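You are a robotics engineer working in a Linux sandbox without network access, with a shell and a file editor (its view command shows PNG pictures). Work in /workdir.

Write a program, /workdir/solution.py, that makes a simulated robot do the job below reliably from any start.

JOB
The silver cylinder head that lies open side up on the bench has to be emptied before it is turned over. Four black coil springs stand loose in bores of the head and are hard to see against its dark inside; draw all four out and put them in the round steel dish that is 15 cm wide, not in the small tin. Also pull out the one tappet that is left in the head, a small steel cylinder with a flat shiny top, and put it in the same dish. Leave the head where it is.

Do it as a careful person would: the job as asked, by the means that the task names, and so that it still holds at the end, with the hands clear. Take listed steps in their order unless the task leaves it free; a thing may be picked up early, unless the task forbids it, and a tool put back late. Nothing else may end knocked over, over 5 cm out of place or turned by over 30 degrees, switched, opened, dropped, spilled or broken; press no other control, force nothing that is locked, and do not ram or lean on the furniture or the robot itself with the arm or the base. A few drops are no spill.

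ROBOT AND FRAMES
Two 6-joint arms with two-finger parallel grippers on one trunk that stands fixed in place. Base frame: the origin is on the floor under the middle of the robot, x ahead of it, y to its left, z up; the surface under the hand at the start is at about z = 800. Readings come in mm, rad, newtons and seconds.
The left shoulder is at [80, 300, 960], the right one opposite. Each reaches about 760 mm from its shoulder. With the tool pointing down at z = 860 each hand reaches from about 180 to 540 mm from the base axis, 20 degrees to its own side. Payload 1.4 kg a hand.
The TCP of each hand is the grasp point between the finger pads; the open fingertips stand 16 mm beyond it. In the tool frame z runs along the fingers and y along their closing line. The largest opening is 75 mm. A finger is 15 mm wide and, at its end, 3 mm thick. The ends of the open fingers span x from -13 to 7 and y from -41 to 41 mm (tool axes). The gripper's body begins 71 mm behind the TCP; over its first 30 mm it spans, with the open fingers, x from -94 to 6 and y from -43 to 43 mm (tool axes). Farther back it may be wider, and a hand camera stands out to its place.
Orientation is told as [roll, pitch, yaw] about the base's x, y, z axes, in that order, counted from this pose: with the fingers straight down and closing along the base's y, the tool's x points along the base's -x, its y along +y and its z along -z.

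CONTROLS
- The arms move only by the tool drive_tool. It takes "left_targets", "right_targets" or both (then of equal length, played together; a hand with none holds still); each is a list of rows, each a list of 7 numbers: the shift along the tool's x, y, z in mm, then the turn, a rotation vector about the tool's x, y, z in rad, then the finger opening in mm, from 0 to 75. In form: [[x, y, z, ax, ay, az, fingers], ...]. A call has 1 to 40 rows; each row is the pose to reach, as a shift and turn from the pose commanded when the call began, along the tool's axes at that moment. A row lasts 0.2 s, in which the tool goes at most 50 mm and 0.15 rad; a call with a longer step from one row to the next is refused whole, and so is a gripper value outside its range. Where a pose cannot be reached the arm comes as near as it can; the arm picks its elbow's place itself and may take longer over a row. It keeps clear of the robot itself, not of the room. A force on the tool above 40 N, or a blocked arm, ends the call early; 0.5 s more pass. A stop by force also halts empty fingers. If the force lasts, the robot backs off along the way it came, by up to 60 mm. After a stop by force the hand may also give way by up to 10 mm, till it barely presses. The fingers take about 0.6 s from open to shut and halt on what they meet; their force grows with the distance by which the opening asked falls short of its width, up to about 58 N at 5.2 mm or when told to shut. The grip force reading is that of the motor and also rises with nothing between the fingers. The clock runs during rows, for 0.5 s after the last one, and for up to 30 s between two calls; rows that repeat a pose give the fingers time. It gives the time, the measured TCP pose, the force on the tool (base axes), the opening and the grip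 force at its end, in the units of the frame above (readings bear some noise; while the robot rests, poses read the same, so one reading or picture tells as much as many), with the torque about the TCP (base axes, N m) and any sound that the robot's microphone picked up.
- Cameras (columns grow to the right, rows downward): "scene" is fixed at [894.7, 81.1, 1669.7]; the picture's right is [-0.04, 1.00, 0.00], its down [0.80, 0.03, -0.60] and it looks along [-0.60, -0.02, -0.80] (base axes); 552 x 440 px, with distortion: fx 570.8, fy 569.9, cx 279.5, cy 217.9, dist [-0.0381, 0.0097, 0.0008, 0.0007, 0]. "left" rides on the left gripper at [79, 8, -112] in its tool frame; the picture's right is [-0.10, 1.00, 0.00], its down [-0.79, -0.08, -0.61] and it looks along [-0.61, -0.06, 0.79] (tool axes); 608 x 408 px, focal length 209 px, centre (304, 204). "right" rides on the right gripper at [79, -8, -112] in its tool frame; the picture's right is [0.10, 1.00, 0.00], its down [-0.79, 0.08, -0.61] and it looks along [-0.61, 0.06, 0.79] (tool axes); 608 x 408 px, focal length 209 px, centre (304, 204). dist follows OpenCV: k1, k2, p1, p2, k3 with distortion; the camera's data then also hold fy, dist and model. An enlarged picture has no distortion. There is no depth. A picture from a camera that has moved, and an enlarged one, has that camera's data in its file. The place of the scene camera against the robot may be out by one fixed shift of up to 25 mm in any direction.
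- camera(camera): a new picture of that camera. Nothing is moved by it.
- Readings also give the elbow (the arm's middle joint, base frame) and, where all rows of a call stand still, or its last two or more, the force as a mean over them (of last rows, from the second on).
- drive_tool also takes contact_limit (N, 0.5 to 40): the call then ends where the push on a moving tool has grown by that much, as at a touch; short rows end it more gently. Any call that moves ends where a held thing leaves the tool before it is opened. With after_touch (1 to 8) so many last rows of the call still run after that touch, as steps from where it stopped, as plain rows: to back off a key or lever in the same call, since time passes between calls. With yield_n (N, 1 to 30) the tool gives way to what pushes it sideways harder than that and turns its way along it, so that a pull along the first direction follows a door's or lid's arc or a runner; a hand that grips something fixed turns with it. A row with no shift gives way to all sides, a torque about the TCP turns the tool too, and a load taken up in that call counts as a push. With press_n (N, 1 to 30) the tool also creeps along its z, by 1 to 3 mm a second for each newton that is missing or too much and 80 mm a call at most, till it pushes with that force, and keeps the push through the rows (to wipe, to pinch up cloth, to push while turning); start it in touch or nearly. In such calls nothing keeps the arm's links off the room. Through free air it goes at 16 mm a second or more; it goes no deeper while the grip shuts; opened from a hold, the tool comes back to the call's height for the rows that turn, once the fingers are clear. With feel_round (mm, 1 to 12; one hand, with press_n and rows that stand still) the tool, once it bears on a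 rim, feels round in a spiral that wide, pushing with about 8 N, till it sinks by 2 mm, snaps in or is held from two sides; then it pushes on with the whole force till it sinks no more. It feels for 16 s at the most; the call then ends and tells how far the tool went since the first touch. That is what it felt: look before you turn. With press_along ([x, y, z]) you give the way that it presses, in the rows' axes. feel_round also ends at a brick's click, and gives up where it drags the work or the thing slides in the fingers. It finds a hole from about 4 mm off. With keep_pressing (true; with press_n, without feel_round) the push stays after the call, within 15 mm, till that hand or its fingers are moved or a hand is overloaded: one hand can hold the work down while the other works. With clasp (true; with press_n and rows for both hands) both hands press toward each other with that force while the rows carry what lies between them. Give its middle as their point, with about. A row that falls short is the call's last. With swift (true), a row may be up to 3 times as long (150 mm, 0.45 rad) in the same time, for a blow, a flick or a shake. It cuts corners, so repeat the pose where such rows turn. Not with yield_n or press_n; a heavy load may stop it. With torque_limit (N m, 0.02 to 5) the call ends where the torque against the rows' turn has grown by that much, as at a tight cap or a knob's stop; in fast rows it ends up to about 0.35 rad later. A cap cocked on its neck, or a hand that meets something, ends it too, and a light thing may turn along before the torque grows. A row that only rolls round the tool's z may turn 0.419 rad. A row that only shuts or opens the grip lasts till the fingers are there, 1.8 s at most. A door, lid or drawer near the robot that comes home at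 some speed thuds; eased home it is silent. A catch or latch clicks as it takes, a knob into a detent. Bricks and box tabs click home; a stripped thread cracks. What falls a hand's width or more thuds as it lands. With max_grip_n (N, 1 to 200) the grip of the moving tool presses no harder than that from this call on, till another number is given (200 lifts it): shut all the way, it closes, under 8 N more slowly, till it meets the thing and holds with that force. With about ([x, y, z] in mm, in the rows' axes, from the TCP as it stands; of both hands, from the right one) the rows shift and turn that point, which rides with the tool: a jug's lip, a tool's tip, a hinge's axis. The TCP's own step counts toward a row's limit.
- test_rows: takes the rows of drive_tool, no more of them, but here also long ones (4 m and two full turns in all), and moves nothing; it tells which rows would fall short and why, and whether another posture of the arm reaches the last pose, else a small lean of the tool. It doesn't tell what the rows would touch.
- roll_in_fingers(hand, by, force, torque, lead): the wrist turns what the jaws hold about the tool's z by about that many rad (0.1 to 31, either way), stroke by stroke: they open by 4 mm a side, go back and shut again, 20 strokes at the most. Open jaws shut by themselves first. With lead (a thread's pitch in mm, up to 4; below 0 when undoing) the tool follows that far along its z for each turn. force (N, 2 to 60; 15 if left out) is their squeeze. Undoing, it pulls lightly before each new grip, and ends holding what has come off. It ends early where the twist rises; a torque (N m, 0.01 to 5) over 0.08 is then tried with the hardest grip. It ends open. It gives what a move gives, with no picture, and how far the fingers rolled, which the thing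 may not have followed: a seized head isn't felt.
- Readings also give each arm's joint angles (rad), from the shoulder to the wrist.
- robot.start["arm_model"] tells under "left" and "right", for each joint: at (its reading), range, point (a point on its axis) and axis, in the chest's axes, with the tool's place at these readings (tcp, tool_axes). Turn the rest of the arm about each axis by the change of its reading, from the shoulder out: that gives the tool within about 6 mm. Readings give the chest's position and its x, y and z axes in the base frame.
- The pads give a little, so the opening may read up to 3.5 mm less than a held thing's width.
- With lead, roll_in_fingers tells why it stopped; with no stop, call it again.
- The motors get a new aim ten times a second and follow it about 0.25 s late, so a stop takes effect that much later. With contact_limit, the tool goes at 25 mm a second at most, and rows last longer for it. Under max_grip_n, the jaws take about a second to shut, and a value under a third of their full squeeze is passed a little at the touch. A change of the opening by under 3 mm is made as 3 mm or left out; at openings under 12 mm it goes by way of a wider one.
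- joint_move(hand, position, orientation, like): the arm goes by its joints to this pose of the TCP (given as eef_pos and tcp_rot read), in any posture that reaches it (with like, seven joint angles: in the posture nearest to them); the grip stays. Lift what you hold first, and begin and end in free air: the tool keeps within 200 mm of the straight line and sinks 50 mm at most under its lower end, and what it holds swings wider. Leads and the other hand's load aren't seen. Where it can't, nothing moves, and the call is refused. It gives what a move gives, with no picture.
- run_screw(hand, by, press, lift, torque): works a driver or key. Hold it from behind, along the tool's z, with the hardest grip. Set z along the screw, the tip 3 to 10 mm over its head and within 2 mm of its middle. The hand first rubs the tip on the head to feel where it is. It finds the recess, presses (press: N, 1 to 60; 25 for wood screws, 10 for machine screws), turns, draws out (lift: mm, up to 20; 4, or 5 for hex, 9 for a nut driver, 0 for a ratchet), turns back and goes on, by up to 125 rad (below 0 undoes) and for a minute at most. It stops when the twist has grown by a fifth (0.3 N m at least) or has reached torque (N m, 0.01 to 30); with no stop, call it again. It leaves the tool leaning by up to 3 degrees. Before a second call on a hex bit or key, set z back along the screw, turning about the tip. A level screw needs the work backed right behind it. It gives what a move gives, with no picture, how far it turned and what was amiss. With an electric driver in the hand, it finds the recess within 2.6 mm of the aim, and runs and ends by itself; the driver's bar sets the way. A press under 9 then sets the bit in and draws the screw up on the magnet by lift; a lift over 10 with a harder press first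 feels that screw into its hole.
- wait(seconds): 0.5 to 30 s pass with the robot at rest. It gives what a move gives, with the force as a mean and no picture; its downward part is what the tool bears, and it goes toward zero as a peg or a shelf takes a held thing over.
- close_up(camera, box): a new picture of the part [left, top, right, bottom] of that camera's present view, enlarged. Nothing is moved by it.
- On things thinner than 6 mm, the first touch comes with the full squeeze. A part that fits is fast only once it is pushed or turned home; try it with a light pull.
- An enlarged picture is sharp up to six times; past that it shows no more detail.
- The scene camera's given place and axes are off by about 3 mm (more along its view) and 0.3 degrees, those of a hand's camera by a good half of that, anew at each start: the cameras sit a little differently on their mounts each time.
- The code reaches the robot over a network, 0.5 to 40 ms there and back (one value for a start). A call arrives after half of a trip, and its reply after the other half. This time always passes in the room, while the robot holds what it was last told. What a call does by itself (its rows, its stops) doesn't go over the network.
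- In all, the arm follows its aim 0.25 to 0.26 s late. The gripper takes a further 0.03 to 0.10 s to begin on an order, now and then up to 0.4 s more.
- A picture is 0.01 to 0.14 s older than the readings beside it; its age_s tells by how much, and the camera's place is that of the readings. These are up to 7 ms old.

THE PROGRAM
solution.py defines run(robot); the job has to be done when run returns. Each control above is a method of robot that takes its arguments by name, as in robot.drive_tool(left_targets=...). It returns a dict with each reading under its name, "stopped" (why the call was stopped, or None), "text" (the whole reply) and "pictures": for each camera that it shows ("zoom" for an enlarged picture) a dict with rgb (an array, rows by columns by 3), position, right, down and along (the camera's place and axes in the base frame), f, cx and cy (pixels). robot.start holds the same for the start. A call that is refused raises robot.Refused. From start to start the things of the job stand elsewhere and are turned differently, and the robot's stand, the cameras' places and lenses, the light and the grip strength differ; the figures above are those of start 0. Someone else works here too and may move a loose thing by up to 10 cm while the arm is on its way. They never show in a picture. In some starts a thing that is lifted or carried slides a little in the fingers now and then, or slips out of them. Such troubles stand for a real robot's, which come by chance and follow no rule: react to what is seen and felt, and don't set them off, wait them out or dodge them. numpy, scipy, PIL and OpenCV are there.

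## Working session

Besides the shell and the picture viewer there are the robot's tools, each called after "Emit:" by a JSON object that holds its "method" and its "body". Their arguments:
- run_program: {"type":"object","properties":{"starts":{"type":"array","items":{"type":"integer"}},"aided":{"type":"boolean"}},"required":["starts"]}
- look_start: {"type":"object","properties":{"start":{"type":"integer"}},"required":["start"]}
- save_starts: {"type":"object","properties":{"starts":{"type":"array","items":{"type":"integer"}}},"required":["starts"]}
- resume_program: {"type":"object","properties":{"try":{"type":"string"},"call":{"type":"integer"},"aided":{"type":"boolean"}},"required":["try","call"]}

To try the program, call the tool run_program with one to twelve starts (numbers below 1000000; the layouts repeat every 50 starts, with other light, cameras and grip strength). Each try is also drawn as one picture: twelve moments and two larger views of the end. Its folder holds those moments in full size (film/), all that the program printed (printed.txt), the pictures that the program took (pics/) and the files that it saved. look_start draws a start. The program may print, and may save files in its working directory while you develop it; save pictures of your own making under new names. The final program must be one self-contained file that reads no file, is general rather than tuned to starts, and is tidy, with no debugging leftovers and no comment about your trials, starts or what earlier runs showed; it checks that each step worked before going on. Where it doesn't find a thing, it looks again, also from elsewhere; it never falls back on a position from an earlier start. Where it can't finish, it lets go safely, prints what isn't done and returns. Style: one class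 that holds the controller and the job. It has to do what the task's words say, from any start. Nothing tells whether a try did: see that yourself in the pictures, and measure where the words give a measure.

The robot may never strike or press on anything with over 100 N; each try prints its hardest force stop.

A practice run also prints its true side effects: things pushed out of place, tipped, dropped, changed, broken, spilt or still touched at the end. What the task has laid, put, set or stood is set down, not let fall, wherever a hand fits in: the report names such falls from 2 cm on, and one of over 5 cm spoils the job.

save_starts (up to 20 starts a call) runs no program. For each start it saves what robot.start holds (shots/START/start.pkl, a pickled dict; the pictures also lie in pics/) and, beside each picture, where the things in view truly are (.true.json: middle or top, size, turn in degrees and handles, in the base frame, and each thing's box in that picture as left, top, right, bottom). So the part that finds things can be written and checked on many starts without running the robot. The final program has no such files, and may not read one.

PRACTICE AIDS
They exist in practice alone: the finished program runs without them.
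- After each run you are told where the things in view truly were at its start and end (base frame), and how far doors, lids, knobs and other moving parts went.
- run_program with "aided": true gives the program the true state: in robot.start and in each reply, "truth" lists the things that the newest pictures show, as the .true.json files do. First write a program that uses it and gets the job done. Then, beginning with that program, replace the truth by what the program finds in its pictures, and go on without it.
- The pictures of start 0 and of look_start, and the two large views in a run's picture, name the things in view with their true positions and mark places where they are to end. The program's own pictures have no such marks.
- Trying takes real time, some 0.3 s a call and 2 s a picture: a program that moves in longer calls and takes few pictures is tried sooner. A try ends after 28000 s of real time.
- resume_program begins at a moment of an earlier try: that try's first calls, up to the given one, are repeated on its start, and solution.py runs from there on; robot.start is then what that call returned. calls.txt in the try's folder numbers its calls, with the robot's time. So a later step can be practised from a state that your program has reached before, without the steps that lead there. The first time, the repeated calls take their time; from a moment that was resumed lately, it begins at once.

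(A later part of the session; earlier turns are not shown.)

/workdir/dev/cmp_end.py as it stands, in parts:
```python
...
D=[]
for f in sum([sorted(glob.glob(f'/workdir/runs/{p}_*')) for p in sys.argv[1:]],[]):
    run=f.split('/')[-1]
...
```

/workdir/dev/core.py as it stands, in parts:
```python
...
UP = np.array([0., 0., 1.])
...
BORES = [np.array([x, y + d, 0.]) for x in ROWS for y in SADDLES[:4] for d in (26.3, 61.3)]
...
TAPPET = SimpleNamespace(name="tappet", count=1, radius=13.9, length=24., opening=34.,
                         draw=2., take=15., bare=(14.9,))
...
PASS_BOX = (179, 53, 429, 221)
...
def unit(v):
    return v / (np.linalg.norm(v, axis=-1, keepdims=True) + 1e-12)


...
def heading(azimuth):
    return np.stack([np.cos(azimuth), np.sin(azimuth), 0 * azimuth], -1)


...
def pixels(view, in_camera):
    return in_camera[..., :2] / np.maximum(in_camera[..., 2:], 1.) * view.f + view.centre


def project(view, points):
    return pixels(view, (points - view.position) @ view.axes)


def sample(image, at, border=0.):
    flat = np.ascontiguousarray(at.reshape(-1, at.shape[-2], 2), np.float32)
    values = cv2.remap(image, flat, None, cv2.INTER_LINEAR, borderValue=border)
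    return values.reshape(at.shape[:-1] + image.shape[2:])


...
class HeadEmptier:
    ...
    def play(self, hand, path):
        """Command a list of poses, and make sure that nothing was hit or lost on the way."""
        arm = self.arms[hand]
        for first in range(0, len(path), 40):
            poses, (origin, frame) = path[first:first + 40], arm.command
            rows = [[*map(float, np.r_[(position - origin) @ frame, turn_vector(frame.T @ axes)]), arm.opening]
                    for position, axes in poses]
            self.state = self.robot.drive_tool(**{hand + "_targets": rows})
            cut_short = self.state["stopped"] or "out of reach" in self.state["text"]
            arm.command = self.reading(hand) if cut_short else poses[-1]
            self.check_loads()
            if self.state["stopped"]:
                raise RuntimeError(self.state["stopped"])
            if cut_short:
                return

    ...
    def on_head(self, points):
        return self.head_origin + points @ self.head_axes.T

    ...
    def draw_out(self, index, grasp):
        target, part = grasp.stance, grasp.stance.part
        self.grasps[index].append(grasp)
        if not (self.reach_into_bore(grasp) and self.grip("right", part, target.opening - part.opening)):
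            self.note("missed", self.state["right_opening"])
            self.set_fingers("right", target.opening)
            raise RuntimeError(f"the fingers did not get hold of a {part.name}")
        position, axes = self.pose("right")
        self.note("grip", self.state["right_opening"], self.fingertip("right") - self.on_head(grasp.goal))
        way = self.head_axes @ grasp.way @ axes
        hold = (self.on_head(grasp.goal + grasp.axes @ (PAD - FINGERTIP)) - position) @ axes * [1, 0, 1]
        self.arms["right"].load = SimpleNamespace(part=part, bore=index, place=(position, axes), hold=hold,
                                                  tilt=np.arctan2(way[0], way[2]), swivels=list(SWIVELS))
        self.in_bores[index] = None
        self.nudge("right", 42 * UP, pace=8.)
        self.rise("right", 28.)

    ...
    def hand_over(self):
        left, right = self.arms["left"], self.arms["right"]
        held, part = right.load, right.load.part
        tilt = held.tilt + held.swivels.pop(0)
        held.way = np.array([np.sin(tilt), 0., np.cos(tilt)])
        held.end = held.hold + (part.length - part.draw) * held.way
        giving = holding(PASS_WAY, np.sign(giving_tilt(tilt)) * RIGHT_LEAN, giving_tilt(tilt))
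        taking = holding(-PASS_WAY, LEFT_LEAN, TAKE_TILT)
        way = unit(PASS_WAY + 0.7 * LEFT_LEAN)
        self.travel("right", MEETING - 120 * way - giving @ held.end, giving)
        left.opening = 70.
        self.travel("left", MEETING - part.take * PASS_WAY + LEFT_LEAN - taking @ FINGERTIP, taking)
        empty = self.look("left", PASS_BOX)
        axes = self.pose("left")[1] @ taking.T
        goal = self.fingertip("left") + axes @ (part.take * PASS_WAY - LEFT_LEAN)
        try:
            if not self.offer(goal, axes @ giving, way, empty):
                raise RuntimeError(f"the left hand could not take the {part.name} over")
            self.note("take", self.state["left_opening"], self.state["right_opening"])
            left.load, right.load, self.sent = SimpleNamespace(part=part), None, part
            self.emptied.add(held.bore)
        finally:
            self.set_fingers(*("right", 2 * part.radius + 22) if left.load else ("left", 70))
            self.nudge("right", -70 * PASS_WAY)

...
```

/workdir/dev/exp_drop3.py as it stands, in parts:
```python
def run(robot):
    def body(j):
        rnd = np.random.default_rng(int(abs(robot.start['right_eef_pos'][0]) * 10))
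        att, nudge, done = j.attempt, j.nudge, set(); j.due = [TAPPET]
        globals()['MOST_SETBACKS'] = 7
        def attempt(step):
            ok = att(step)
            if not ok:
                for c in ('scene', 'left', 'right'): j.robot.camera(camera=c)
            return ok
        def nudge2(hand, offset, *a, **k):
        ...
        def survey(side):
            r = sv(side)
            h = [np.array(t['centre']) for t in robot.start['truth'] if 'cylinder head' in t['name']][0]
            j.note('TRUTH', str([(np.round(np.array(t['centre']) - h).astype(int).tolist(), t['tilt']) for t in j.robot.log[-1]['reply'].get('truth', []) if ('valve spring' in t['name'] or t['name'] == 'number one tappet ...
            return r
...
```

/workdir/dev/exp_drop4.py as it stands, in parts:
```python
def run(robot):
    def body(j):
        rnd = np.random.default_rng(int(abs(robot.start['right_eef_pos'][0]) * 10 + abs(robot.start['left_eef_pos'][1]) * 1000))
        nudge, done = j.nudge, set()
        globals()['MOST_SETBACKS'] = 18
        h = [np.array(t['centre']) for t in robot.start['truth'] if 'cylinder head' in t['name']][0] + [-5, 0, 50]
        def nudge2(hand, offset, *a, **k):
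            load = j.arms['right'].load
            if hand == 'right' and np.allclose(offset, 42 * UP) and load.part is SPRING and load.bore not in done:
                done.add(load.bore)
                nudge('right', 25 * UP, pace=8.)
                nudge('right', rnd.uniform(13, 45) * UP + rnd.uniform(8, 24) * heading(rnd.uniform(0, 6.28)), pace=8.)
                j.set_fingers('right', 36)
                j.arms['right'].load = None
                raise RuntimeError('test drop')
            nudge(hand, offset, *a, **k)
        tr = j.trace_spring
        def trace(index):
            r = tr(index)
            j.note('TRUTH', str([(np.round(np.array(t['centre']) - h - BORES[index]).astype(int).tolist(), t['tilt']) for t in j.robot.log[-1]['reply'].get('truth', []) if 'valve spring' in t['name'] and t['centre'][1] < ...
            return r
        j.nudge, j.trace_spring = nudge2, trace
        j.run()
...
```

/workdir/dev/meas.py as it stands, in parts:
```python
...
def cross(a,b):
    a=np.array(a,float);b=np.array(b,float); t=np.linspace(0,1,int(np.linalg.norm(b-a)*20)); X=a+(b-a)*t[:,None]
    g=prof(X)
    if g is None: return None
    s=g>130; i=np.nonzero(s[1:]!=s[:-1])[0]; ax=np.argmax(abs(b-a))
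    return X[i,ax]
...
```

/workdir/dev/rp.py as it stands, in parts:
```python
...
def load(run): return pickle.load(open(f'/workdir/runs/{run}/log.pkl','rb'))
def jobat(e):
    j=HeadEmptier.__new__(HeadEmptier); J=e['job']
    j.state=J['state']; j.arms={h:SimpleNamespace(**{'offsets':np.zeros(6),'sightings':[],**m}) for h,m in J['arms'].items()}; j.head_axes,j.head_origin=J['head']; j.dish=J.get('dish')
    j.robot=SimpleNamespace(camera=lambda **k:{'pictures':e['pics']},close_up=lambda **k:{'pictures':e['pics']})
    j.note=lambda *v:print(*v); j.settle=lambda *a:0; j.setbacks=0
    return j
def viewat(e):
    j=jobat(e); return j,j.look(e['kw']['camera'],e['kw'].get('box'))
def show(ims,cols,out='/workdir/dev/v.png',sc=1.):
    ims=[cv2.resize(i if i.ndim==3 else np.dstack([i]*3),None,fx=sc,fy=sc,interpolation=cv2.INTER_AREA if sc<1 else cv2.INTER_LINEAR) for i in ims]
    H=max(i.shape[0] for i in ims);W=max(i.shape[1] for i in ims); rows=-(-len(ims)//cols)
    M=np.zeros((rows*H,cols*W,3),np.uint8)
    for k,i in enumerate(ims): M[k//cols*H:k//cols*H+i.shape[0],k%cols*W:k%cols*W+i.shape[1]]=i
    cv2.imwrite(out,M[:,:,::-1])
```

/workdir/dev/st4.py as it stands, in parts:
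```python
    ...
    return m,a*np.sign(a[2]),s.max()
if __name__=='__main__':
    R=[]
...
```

```bash
cd /workdir/dev; cat exp_drop3.py; cat > v233.py <<'EOF'
from rp import *
L=load('034_start233'); ims=[]
for e in L:
    T=[t for t in e['reply'].get('truth',[]) if t['name']=='number one tappet' and 'centre' in t]
    if e['n']>=260 and e['n']<460 and e['call']=='close_up' and e['kw']['camera']=='right':
        j,v=viewat(e); c=project(v,j.on_head(BORES[7]-10*UP)).astype(int)
        print(e['n'],c,[(t['centre'],t['tilt']) for t in T])
        if T and 0<c[0]<608:
            im=cv2.getRectSubPix(v.rgb,(160,160),tuple(map(float,c))); im=cv2.resize(im,None,fx=2,fy=2,interpolation=cv2.INTER_CUBIC); cv2.putText(im,str(e['n']),(5,20),0,0.7,(0,255,0),2); ims.append(im)
    elif T and 278<e['n']<345 and e['call']=='drive_tool': print('   ',e['n'],T[0]['centre'],T[0]['tilt'],e['reply']['right_eef_pos'],e['reply']['right_opening'])
show(ims[:8],4)
EOF
python3 v233.py | head -60
```

```text
def run(robot):
    def body(j):
        rnd = np.random.default_rng(int(abs(robot.start['right_eef_pos'][0]) * 10))
        att, nudge, done = j.attempt, j.nudge, set(); j.due = [TAPPET]
        globals()['MOST_SETBACKS'] = 7
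        def attempt(step):
            ok = att(step)
            if not ok:
                for c in ('scene', 'left', 'right'): j.robot.camera(camera=c)
            return ok
        def nudge2(hand, offset, *a, **k):
            if hand == 'right' and np.allclose(offset, 42 * UP) and len(j.due) not in done:
                done.add(len(j.due)); part = j.arms['right'].load.part
                z = j.fingertip('right')[2]
                nudge('right', 18 * UP, pace=8.)
                for _ in range(4):
                    if j.fingertip('right')[2] < z + 17: nudge('right', 4 * UP)
                a = rnd.choice([0, np.pi]) + rnd.uniform(-.4, .4); p = j.fingertip('right')
                for _ in range(5 if part is SPRING else 0):
                    if np.linalg.norm((j.fingertip('right') - p)[:2]) < 4.2: nudge('right', 3 * heading(a))
                j.note('DROP', j.fingertip('right')[2] - z, j.fingertip('right') - p)
                j.set_fingers('right', part.opening)
                j.arms['right'].load = None
                raise RuntimeError('test drop')
            nudge(hand, offset, *a, **k)
        sv = j.survey
        def survey(side):
            r = sv(side)
            h = [np.array(t['centre']) for t in robot.start['truth'] if 'cylinder head' in t['name']][0]
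            j.note('TRUTH', str([(np.round(np.array(t['centre']) - h).astype(int).tolist(), t['tilt']) for t in j.robot.log[-1]['reply'].get('truth', []) if ('valve spring' in t['name'] or t['name'] == 'number one tappet') and t['centre'][2] > 890]))
            return r
        j.attempt, j.nudge, j.survey = attempt, nudge2, survey
        j.run()
    dev_run(robot, body)
265 [448 241] [([532.0, -21.0, 907.0], 0)]
    279 [532.0, -21.0, 907.0] 0 [531.3, -30.6, 926.0] 34.0
    280 [532.0, -21.0, 907.0] 0 [531.3, -30.3, 926.2] 26.6
    281 [534.0, -21.0, 917.0] 54 [532.5, -30.6, 975.0] 0.0
    285 [534.0, -21.0, 917.0] 54 [532.2, -31.3, 997.4] 0.0
    286 [534.0, -21.0, 917.0] 54 [529.7, -32.0, 988.8] 0.0
    287 [534.0, -21.0, 917.0] 54 [432.6, -259.6, 1090.3] 0.0
    288 [534.0, -21.0, 917.0] 54 [432.4, -259.6, 1090.4] 0.0
    289 [534.0, -21.0, 917.0] 54 [481.7, -97.3, 1061.0] 0.0
293 [449 240] [([534.0, -21.0, 917.0], 54)]
    294 [534.0, -21.0, 917.0] 54 [518.2, -40.2, 1002.8] 34.0
    297 [534.0, -21.0, 917.0] 54 [527.8, -34.3, 984.2] 34.0
    298 [534.0, -21.0, 917.0] 54 [533.4, -30.6, 968.6] 34.0
    301 [534.0, -21.0, 917.0] 54 [530.8, -30.8, 950.7] 34.0
    304 [534.0, -21.0, 917.0] 54 [530.2, -30.0, 950.7] 34.0
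    305 [534.0, -21.0, 917.0] 54 [530.1, -28.8, 951.5] 34.0
    306 [534.0, -21.0, 917.0] 54 [531.0, -28.1, 951.7] 34.0
    307 [534.0, -21.0, 917.0] 55 [531.8, -27.5, 932.8] 34.2
    308 [534.0, -21.0, 917.0] 55 [532.1, -27.6, 931.3] 34.2
    309 [534.0, -21.0, 917.0] 55 [532.7, -27.1, 930.0] 34.3
    310 [534.0, -21.0, 917.0] 55 [533.1, -25.8, 928.6] 34.4
    311 [534.0, -21.0, 917.0] 55 [533.3, -26.2, 928.7] 34.4
    315 [534.0, -21.0, 917.0] 56 [529.6, -28.2, 954.4] 34.0
    316 [534.0, -21.0, 917.0] 56 [529.2, -28.5, 984.1] 34.0
    317 [534.0, -21.0, 917.0] 56 [432.1, -260.5, 1091.1] 34.0
    318 [534.0, -21.0, 917.0] 56 [432.1, -260.3, 1090.6] 34.0
    319 [534.0, -21.0, 917.0] 56 [482.9, -92.5, 1056.1] 34.0
323 [450 241] [([534.0, -21.0, 917.0], 56)]
    324 [534.0, -21.0, 917.0] 56 [518.1, -40.9, 1003.2] 34.0
    327 [534.0, -21.0, 917.0] 56 [528.0, -35.4, 982.5] 34.0
    328 [534.0, -21.0, 917.0] 56 [535.1, -30.5, 969.0] 34.0
    331 [534.0, -21.0, 917.0] 56 [532.5, -29.8, 950.0] 34.0
    334 [534.0, -21.0, 917.0] 56 [532.1, -29.1, 950.0] 34.0
    335 [534.0, -21.0, 917.0] 56 [531.4, -29.1, 949.3] 34.0
    336 [534.0, -21.0, 917.0] 56 [531.0, -29.0, 934.4] 34.0
    337 [534.0, -20.0, 918.0] 59 [532.2, -28.3, 930.2] 34.0
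    338 [533.0, -20.0, 918.0] 67 [532.2, -28.5, 925.2] 34.0
    339 [533.0, -19.0, 924.0] 91 [532.3, -28.7, 925.2] 23.0
    340 [533.0, -21.0, 919.0] 98 [532.6, -28.9, 925.1] 34.0
    344 [533.0, -21.0, 919.0] 98 [530.8, -29.5, 961.6] 34.0
352 [441 234] [([533.0, -21.0, 919.0], 98)]
381 [449 243] [([532.0, -20.0, 920.0], 92)]
410 [449 240] [([532.0, -21.0, 920.0], 101)]
439 [440 238] [([533.0, -21.0, 919.0], 101)]
444 [845 242] [([533.0, -21.0, 919.0], 101)]
454 [444 242] [([533.0, -21.0, 919.0], 101)]
459 [870 267] [([533.0, -21.0, 919.0], 101)]
```

View /workdir/dev/v.png

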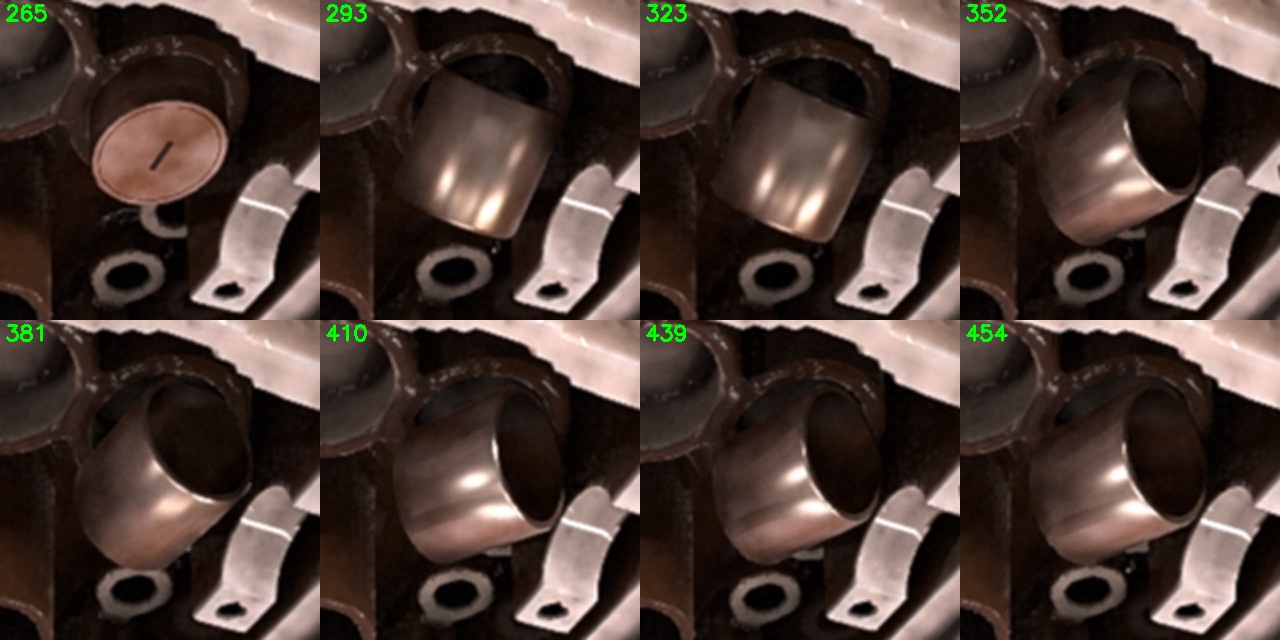

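```bash
cd /workdir/dev; cat > v228.py <<'EOF'
from rp import *
L=load('034_start228'); ims=[]; last=None
for e in L:
    T=[(t['name'][:6],t['centre'],t['tilt']) for t in e['reply'].get('truth',[]) if t['name'] in('number one tappet','valve spring') and 'centre' in t and t['centre'][1]>150 and t['centre'][2]<900]
    if T and T!=last and e['call']=='drive_tool': print(e['n'],[(c[0],c[1],c[2],t) for _,c,t in T],e['reply']['left_eef_pos'],e['reply']['left_opening']); last=T
    if e['call']=='close_up' and e['kw']['camera']=='left' and tuple(e['kw']['box'])!=PASS_BOX and e['n']>20:
        im=e['pics']['zoom']['rgb'].copy(); cv2.putText(im,str(e['n']),(5,30),0,1,(0,255,0),2); ims.append(im)
    if e['n'] in (322,327,328):
        im=list(e['pics'].values())[0]['rgb'].copy(); cv2.putText(im,str(e['n']),(5,30),0,1,(0,255,0),2); ims.append(im)
show(ims[1:8:2]+ims[8:13],3,sc=0.65)
EOF
python3 v228.py | cut -c1-220 | head -50; grep -E "lower|spot|covered" ../runs/034_start228/notes.txt | cut -c1-90
```

```text
75 [(717.0, 268.0, 871.0, 177)] [710.6, 261.9, 898.1] 23.2
76 [(719.0, 266.0, 848.0, 177)] [711.8, 260.4, 874.6] 23.2
77 [(719.0, 266.0, 836.0, 177)] [711.7, 260.4, 862.9] 23.2
78 [(720.0, 266.0, 835.0, 180)] [710.0, 260.3, 857.5] 35.0
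134 [(719.0, 311.0, 868.0, 177), (720.0, 266.0, 835.0, 180)] [713.2, 308.0, 898.0] 21.7
135 [(720.0, 311.0, 836.0, 177), (720.0, 266.0, 835.0, 180)] [713.8, 309.3, 867.3] 21.7
137 [(721.0, 311.0, 835.0, 180), (720.0, 266.0, 835.0, 180)] [713.1, 308.8, 867.5] 34.7
139 [(721.0, 311.0, 835.0, 180), (673.0, 294.0, 835.0, 180)] [601.3, 280.6, 1012.4] 34.7
196 [(686.0, 250.0, 870.0, 179), (721.0, 311.0, 835.0, 180), (673.0, 294.0, 835.0, 180)] [679.6, 243.2, 896.6] 23.2
197 [(684.0, 250.0, 844.0, 179), (721.0, 311.0, 835.0, 180), (673.0, 294.0, 835.0, 180)] [676.7, 244.7, 870.4] 23.2
198 [(686.0, 249.0, 844.0, 180), (721.0, 311.0, 835.0, 180), (673.0, 294.0, 835.0, 180)] [678.9, 243.4, 870.2] 23.2
199 [(685.0, 250.0, 837.0, 179), (721.0, 311.0, 835.0, 180), (673.0, 294.0, 835.0, 180)] [678.0, 244.6, 863.4] 23.2
200 [(685.0, 250.0, 835.0, 180), (721.0, 311.0, 835.0, 180), (673.0, 294.0, 835.0, 180)] [678.3, 244.5, 862.6] 35.0
263 [(690.0, 326.0, 874.0, 179), (685.0, 250.0, 835.0, 180), (721.0, 311.0, 835.0, 180), (673.0, 294.0, 835.0, 180)] [680.3, 325.4, 900.6] 23.2
264 [(689.0, 326.0, 847.0, 179), (685.0, 250.0, 835.0, 180), (721.0, 311.0, 835.0, 180), (673.0, 294.0, 835.0, 180)] [678.8, 324.8, 873.5] 23.2
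265 [(688.0, 326.0, 839.0, 179), (685.0, 250.0, 835.0, 180), (721.0, 311.0, 835.0, 180), (673.0, 294.0, 835.0, 180)] [678.6, 325.8, 864.7] 23.2
266 [(689.0, 326.0, 835.0, 180), (685.0, 250.0, 835.0, 180), (721.0, 311.0, 835.0, 180), (673.0, 289.0, 835.0, 180)] [678.5, 325.8, 864.7] 35.3
323 [(689.0, 326.0, 835.0, 180), (685.0, 250.0, 835.0, 180), (721.0, 311.0, 835.0, 180), (674.0, 289.0, 835.0, 180), (666.0, 288.0, 869.0, 179)] [662.2, 286.4, 893.5] 26.4
324 [(689.0, 326.0, 835.0, 180), (685.0, 250.0, 835.0, 180), (721.0, 311.0, 835.0, 180), (697.0, 288.0, 835.0, 180), (688.0, 288.0, 869.0, 171)] [681.2, 286.3, 893.3] 26.4
325 [(689.0, 326.0, 835.0, 180), (685.0, 250.0, 835.0, 180), (721.0, 311.0, 835.0, 180), (698.0, 288.0, 835.0, 180), (687.0, 288.0, 870.0, 164)] [676.5, 286.6, 891.6] 26.4
326 [(689.0, 326.0, 835.0, 180), (685.0, 250.0, 835.0, 180), (721.0, 311.0, 835.0, 180), (702.0, 288.0, 835.0, 180), (691.0, 288.0, 873.0, 155)] [677.6, 285.7, 899.8] 26.4
330 [(689.0, 326.0, 835.0, 180), (685.0, 250.0, 835.0, 180), (721.0, 311.0, 835.0, 180), (702.0, 288.0, 835.0, 180), (689.0, 288.0, 870.0, 156)] [676.2, 285.8, 897.1] 26.4
331 [(689.0, 326.0, 835.0, 180), (685.0, 250.0, 835.0, 180), (721.0, 311.0, 835.0, 180), (702.0, 288.0, 835.0, 180), (682.0, 289.0, 877.0, 159)] [670.8, 285.9, 906.2] 26.4
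332 [(689.0, 326.0, 835.0, 180), (685.0, 250.0, 835.0, 180), (721.0, 311.0, 835.0, 180), (702.0, 288.0, 835.0, 180)] [676.2, 285.7, 985.2] 26.4
340 [(689.0, 326.0, 835.0, 180), (685.0, 250.0, 835.0, 180), (721.0, 311.0, 835.0, 180), (702.0, 288.0, 835.0, 180), (653.0, 288.0, 897.0, 178)] [651.0, 285.8, 921.9] 26.4
343 [(689.0, 326.0, 835.0, 180), (685.0, 250.0, 835.0, 180), (721.0, 311.0, 835.0, 180), (702.0, 288.0, 835.0, 180), (660.0, 289.0, 858.0, 178)] [657.2, 287.6, 882.6] 26.4
344 [(689.0, 326.0, 835.0, 180), (685.0, 250.0, 835.0, 180), (721.0, 311.0, 835.0, 180), (702.0, 288.0, 835.0, 180), (659.0, 289.0, 833.0, 178)] [656.9, 286.9, 857.7] 26.4
345 [(689.0, 326.0, 835.0, 180), (685.0, 250.0, 835.0, 180), (721.0, 311.0, 835.0, 180), (702.0, 288.0, 835.0, 180), (660.0, 289.0, 828.0, 178)] [657.2, 287.6, 852.1] 26.4
346 [(689.0, 326.0, 835.0, 180), (685.0, 250.0, 835.0, 180), (721.0, 311.0, 835.0, 180), (702.0, 288.0, 835.0, 180), (659.0, 289.0, 826.0, 180)] [658.0, 287.3, 850.4] 39.4
70 t=127.4 covered 0.00
70 t=127.4 spot [712.8 266.7 834.5] 0.76
75 t=134.7 lower [-0.1  1.1 31.7] [ 7.6 -0.4  1.2]
76 t=136.2 lower [ 1.  -0.4  8.2] [ 9.2 -1.2  0.7]
77 t=137.2 lower [ 0.8 -0.4 -3.5] [ 7.5 -0.6  1.7]
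84 t=145.7 covered 646.25
130 t=219.2 covered 639.25
130 t=219.2 spot [713.9 308.6 834.5] 0.76
134 t=225.4 lower [ 1.6 -0.2 31.5] [-16.9   0.5  -0.1]
135 t=227.0 lower [1.99 1.1  0.88] [10.  -0.7  0.9]
136 t=227.7 lower [ 1.74 -0.87  1.32] [16.   0.2  1.5]
143 t=236.0 covered 2321.75
192 t=310.5 covered 2294.50
192 t=310.5 spot [681.  250.2 834.5] 0.70
196 t=316.9 lower [ 2.3 -1.4 31.6] [-3.9  0.6  1.1]
197 t=318.4 lower [-0.9  0.1  5.4] [ 7.1 -0.7  1.1]
198 t=319.4 lower [ 1.5 -1.1  5.1] [ 0.9 -0.1  2.7]
199 t=320.3 lower [ 0.49  0.03 -1.61] [0.4 0.1 1.9]
206 t=329.0 covered 3455.75
259 t=406.8 covered 3460.00
259 t=406.8 spot [682.5 323.  834.5] 0.70
263 t=413.5 lower [ 1.6  0.7 35. ] [6.9 0.5 1.5]
264 t=415.3 lower [-0.   0.1  7.9] [0.5 0.3 3.7]
265 t=416.2 lower [-0.32  1.03 -0.82] [-0.4 -0.4  1.2]
272 t=425.0 covered 4555.50
319 t=498.7 covered 4532.75
319 t=498.7 spot [662.3 286.9 821.5] 0.70
323 t=505.5 lower [ 5.9 -0.7 41.7] [ 0.3 -1.1  3.3]
324 t=507.4 lower [28.3 -0.9 40.5] [ 6.2 -1.1  7.4]
325 t=510.0 lower [27.1 -0.8 38.2] [ 3.4 -1.5 11.5]
339 t=535.4 covered 4036.50
339 t=535.4 spot [662.3 287.  821.5] 0.70
343 t=541.7 lower [-0.9  0.3 31.8] [ 1.2 -0.9  0.8]
344 t=543.3 lower [-1.3 -0.3  6.9] [ 4.2 -0.8  0.9]
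345 t=544.2 lower [-0.96  0.35  1.31] [ 0.6 -1.   1.5]
352 t=552.8 covered 5409.75
```

View /workdir/dev/v.png

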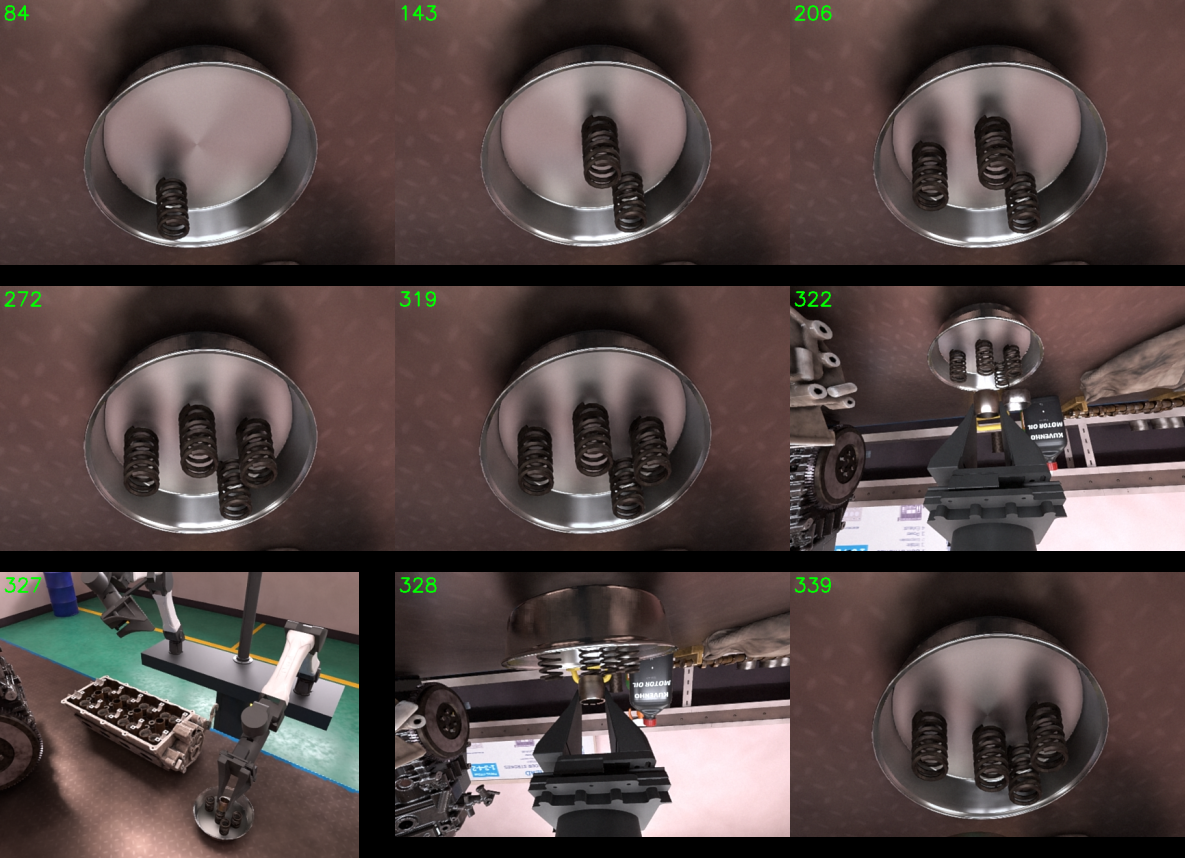

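```bash
cd /workdir/dev; cp core.py core_v10.py; cat > tt1.py <<'EOF'
from rp import *
import glob
D=[];ims=[]
for f in sum([sorted(glob.glob(f'/workdir/runs/{p}')) for p in ('022_*','024_*','025_*','034_start233')],[]):
    run=f.split('/')[-1]; L=load(run); last=None; h=None
    for e in L:
        T=e['reply'].get('truth') or []
        H=[t for t in T if 'cylinder head' in t['name'] and 'centre' in t]
        if H: h=np.array(H[0]['centre'])+[-5,0,50]
        T=[t for t in T if t['name']=='number one tappet' and 'centre' in t]
        if T and e['call']=='close_up' and e['kw']['camera']=='right' and 'job' in e and e['job']['head'][1] is not None:
            key=(tuple(T[0]['centre']),T[0]['tilt'])
            j,v=viewat(e); rel=np.array(T[0]['centre'])-h
            c=project(v,j.on_head(rel))
            if not(60<c[0]<548 and 60<c[1]<348) or key==last or (T[0]['tilt']<3 and len(D)%7): continue
            last=key
            v.position=(v.position-j.head_origin)@j.head_axes; v.axes=j.head_axes.T@v.axes
            D.append((run,e['n'],[v],rel,T[0]['tilt']))
            im=cv2.getRectSubPix(v.rgb,(150,150),tuple(map(float,c))); cv2.putText(im,f"{len(D)-1} {(rel-BORES[7]).round().astype(int)} {T[0]['tilt']}",(2,12),0,0.4,(0,255,0),1); ims.append(im)
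    del L
print(T[0] if T else '',len(D)); pickle.dump(D,open('tap1.pkl','wb')); show(ims[:48],8)
EOF
python3 tt1.py
```

```text
{'name': 'number one tappet', 'centre': [533.0, -21.0, 919.0], 'size': [28.0, 28.0, 24.0], 'yaw': -113.0, 'tilt': 101, 'foot_top_z': [902.0, 937.0]} 30
```

View /workdir/dev/v.png

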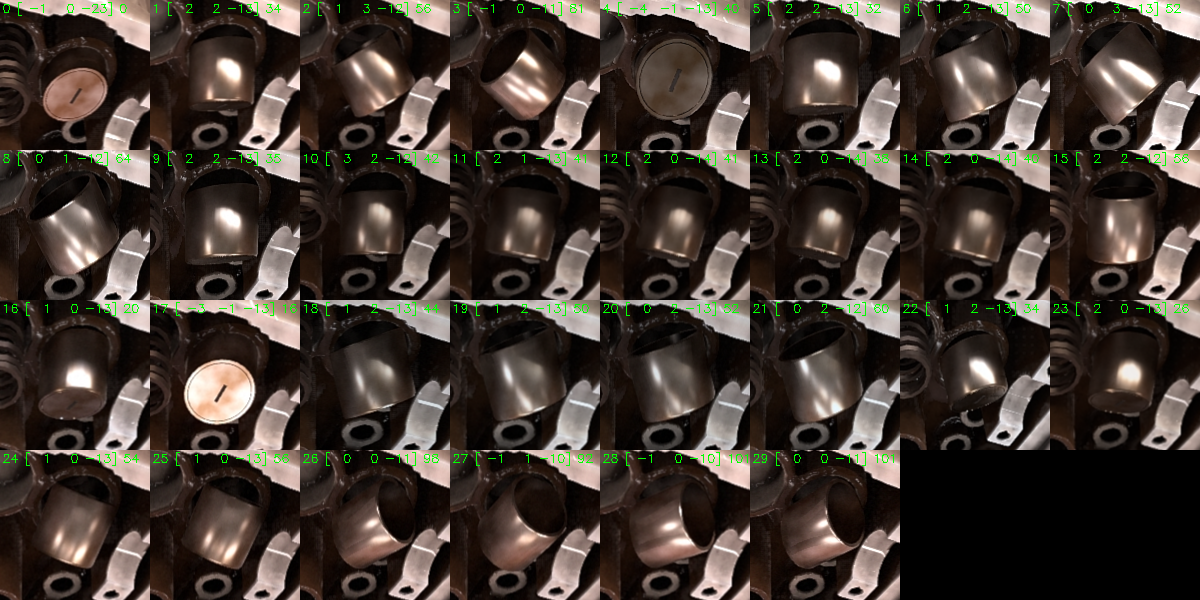

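```bash
cd /workdir/dev; cat > tt2.py <<'EOF'
from rp import *
import time
P=dict(eps=0.012,b0=1.0,b1=1.3,k=0.3,prior=0.06,sig=4.)
for a in sys.argv[2:]: k,v=a.split('='); P[k]=float(v)
def edge_map(view):
    down, right = np.gradient(cv2.GaussianBlur(np.log(view.grey + 15), (0, 0), P['b0']))
    doubled = (right + 1j * down) ** 2 / (right ** 2 + down ** 2 + P['eps'] ** 2)
    return cv2.GaussianBlur(np.dstack([doubled.real, doubled.imag]).astype(np.float32), (0, 0), P['b1'])
def wire(step):
    r,h=TAPPET.radius,TAPPET.length/2
    near=[(*(r*heading(a+step))[:2],h) for a in np.arange(36)*np.pi/18]
    far=[(*(r*heading(a+step))[:2],-h) for a in np.linspace(-1.5,1.5,17)]
    sides=[(1.5,s*(r-0.1),z+10*step) for s in(-1,1) for z in np.linspace(-11,11,12)]
    return np.pad(np.array(near+far+sides),((0,0),(0,1)),constant_values=1).astype(np.float32)
W=wire(0.),wire(0.05)
def scores(view,m,middles,axes):
    sight = view.position - middles
    axes = axes * np.sign((axes * sight).sum(1, keepdims=True))
    side = unit(np.cross(axes, sight))
    frames = (np.stack([np.cross(side, axes), side, axes, -sight], 1) @ view.axes).astype(np.float32)
    at,onward=(pixels(view,w@frames) for w in W)
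    seen=sample(m,at); slope=seen[...,0]+1j*seen[...,1]; d=unit(onward-at)@[1,-1j]
    return -((slope*d**2).real+P['k']*np.abs(slope)).mean(1)
def locate(views,near):
    random, maps = np.random.default_rng(0), [edge_map(view) for view in views]
    centre, spread = near - 12 * UP, np.array([3.,3.,2.5])*P['sig']/4
    guesses = np.hstack([centre + random.normal(size=(5000, 3)) * spread, random.normal(size=(5000, 3))])
    for scatter, keep in ((1.5, 300), (1, 150), (0.7, 60), (0.5, 30), (0.3, 10), (0, 1)):
        middles, axes = guesses[:, :3], unit(guesses[:, 3:] * np.sign(guesses[:, 5:]))
        score = np.mean([scores(*pair, middles, axes) for pair in zip(views, maps)], 0)
        doubt = 0.01 * (((middles - centre) / spread) ** 2).sum(1)
        best = np.argsort(doubt - score)[:keep]
        children = np.repeat(np.hstack([middles, axes])[best], 1500 // keep, 0)
        guesses = children + random.normal(size=children.shape) * scatter * np.repeat([1, 0.08], 3)
    return middles[best[0]], axes[best[0]], score[best[0]]
if __name__=='__main__':
    D=pickle.load(open(sys.argv[1],'rb')); ims=[]; err=[]
    for k,(run,n,views,rel,tilt) in enumerate(D):
        m,a,s=locate(views,BORES[7]); t=np.degrees(np.arccos(a[2])); tt=min(tilt,180-tilt)
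        err.append((round(t-tt),round(np.linalg.norm(m-rel),1),round(s,2)))
        v=views[0]; c=project(v,rel); im=cv2.getRectSubPix(v.rgb,(150,150),tuple(map(float,c))); im=np.clip(255*(im/255.)**0.6,0,255).astype(np.uint8)
        sight=v.position-m; ax=a*np.sign(a@sight); side=unit(np.cross(ax,sight))
        for p in project(v,W[0]@np.array([np.cross(side,ax),side,ax,m]))-c+74.5: cv2.circle(im,tuple(p.round().astype(int)),0,(0,255,0),-1)
        cv2.putText(im,f"{k} {t:.0f}/{tilt} {s:.2f}",(2,12),0,0.4,(255,255,0),1); ims.append(im)
    print(*[f'{k}:{a}/{b}/{c}' for k,(a,b,c) in enumerate(err)]); print('good',sum(abs(e[0])<10 and e[1]<4 for e in err),len(err)); show(ims[:48],8)
EOF
time python3 tt2.py tap1.pkl
```

```text
0:39/6.7/0.44 1:11/4.0/0.39 2:-26/5.1/0.33 3:-2/3.1/0.45 4:3/5.4/0.51 5:24/1.2/0.37 6:32/1.1/0.28 7:-20/2.6/0.29 8:-1/1.1/0.35 9:13/2.2/0.31 10:0/2.6/0.39 11:-5/2.4/0.34 12:3/3.8/0.35 13:20/6.9/0.38 14:17/5.6/0.37 15:-1/3.4/0.35 16:1/1.7/0.35 17:-3/2.7/0.49 18:12/5.7/0.39 19:6/5.4/0.35 20:3/4.0/0.37 21:-1/1.8/0.35 22:1/1.0/0.3 23:2/0.9/0.35 24:-35/4.4/0.39 25:-32/4.0/0.41 26:1/2.5/0.39 27:-24/2.6/0.4 28:2/5.1/0.39 29:2/1.9/0.38
good 13 30
real	0m4.356s
user	0m4.203s
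sys	0m0.507s
```

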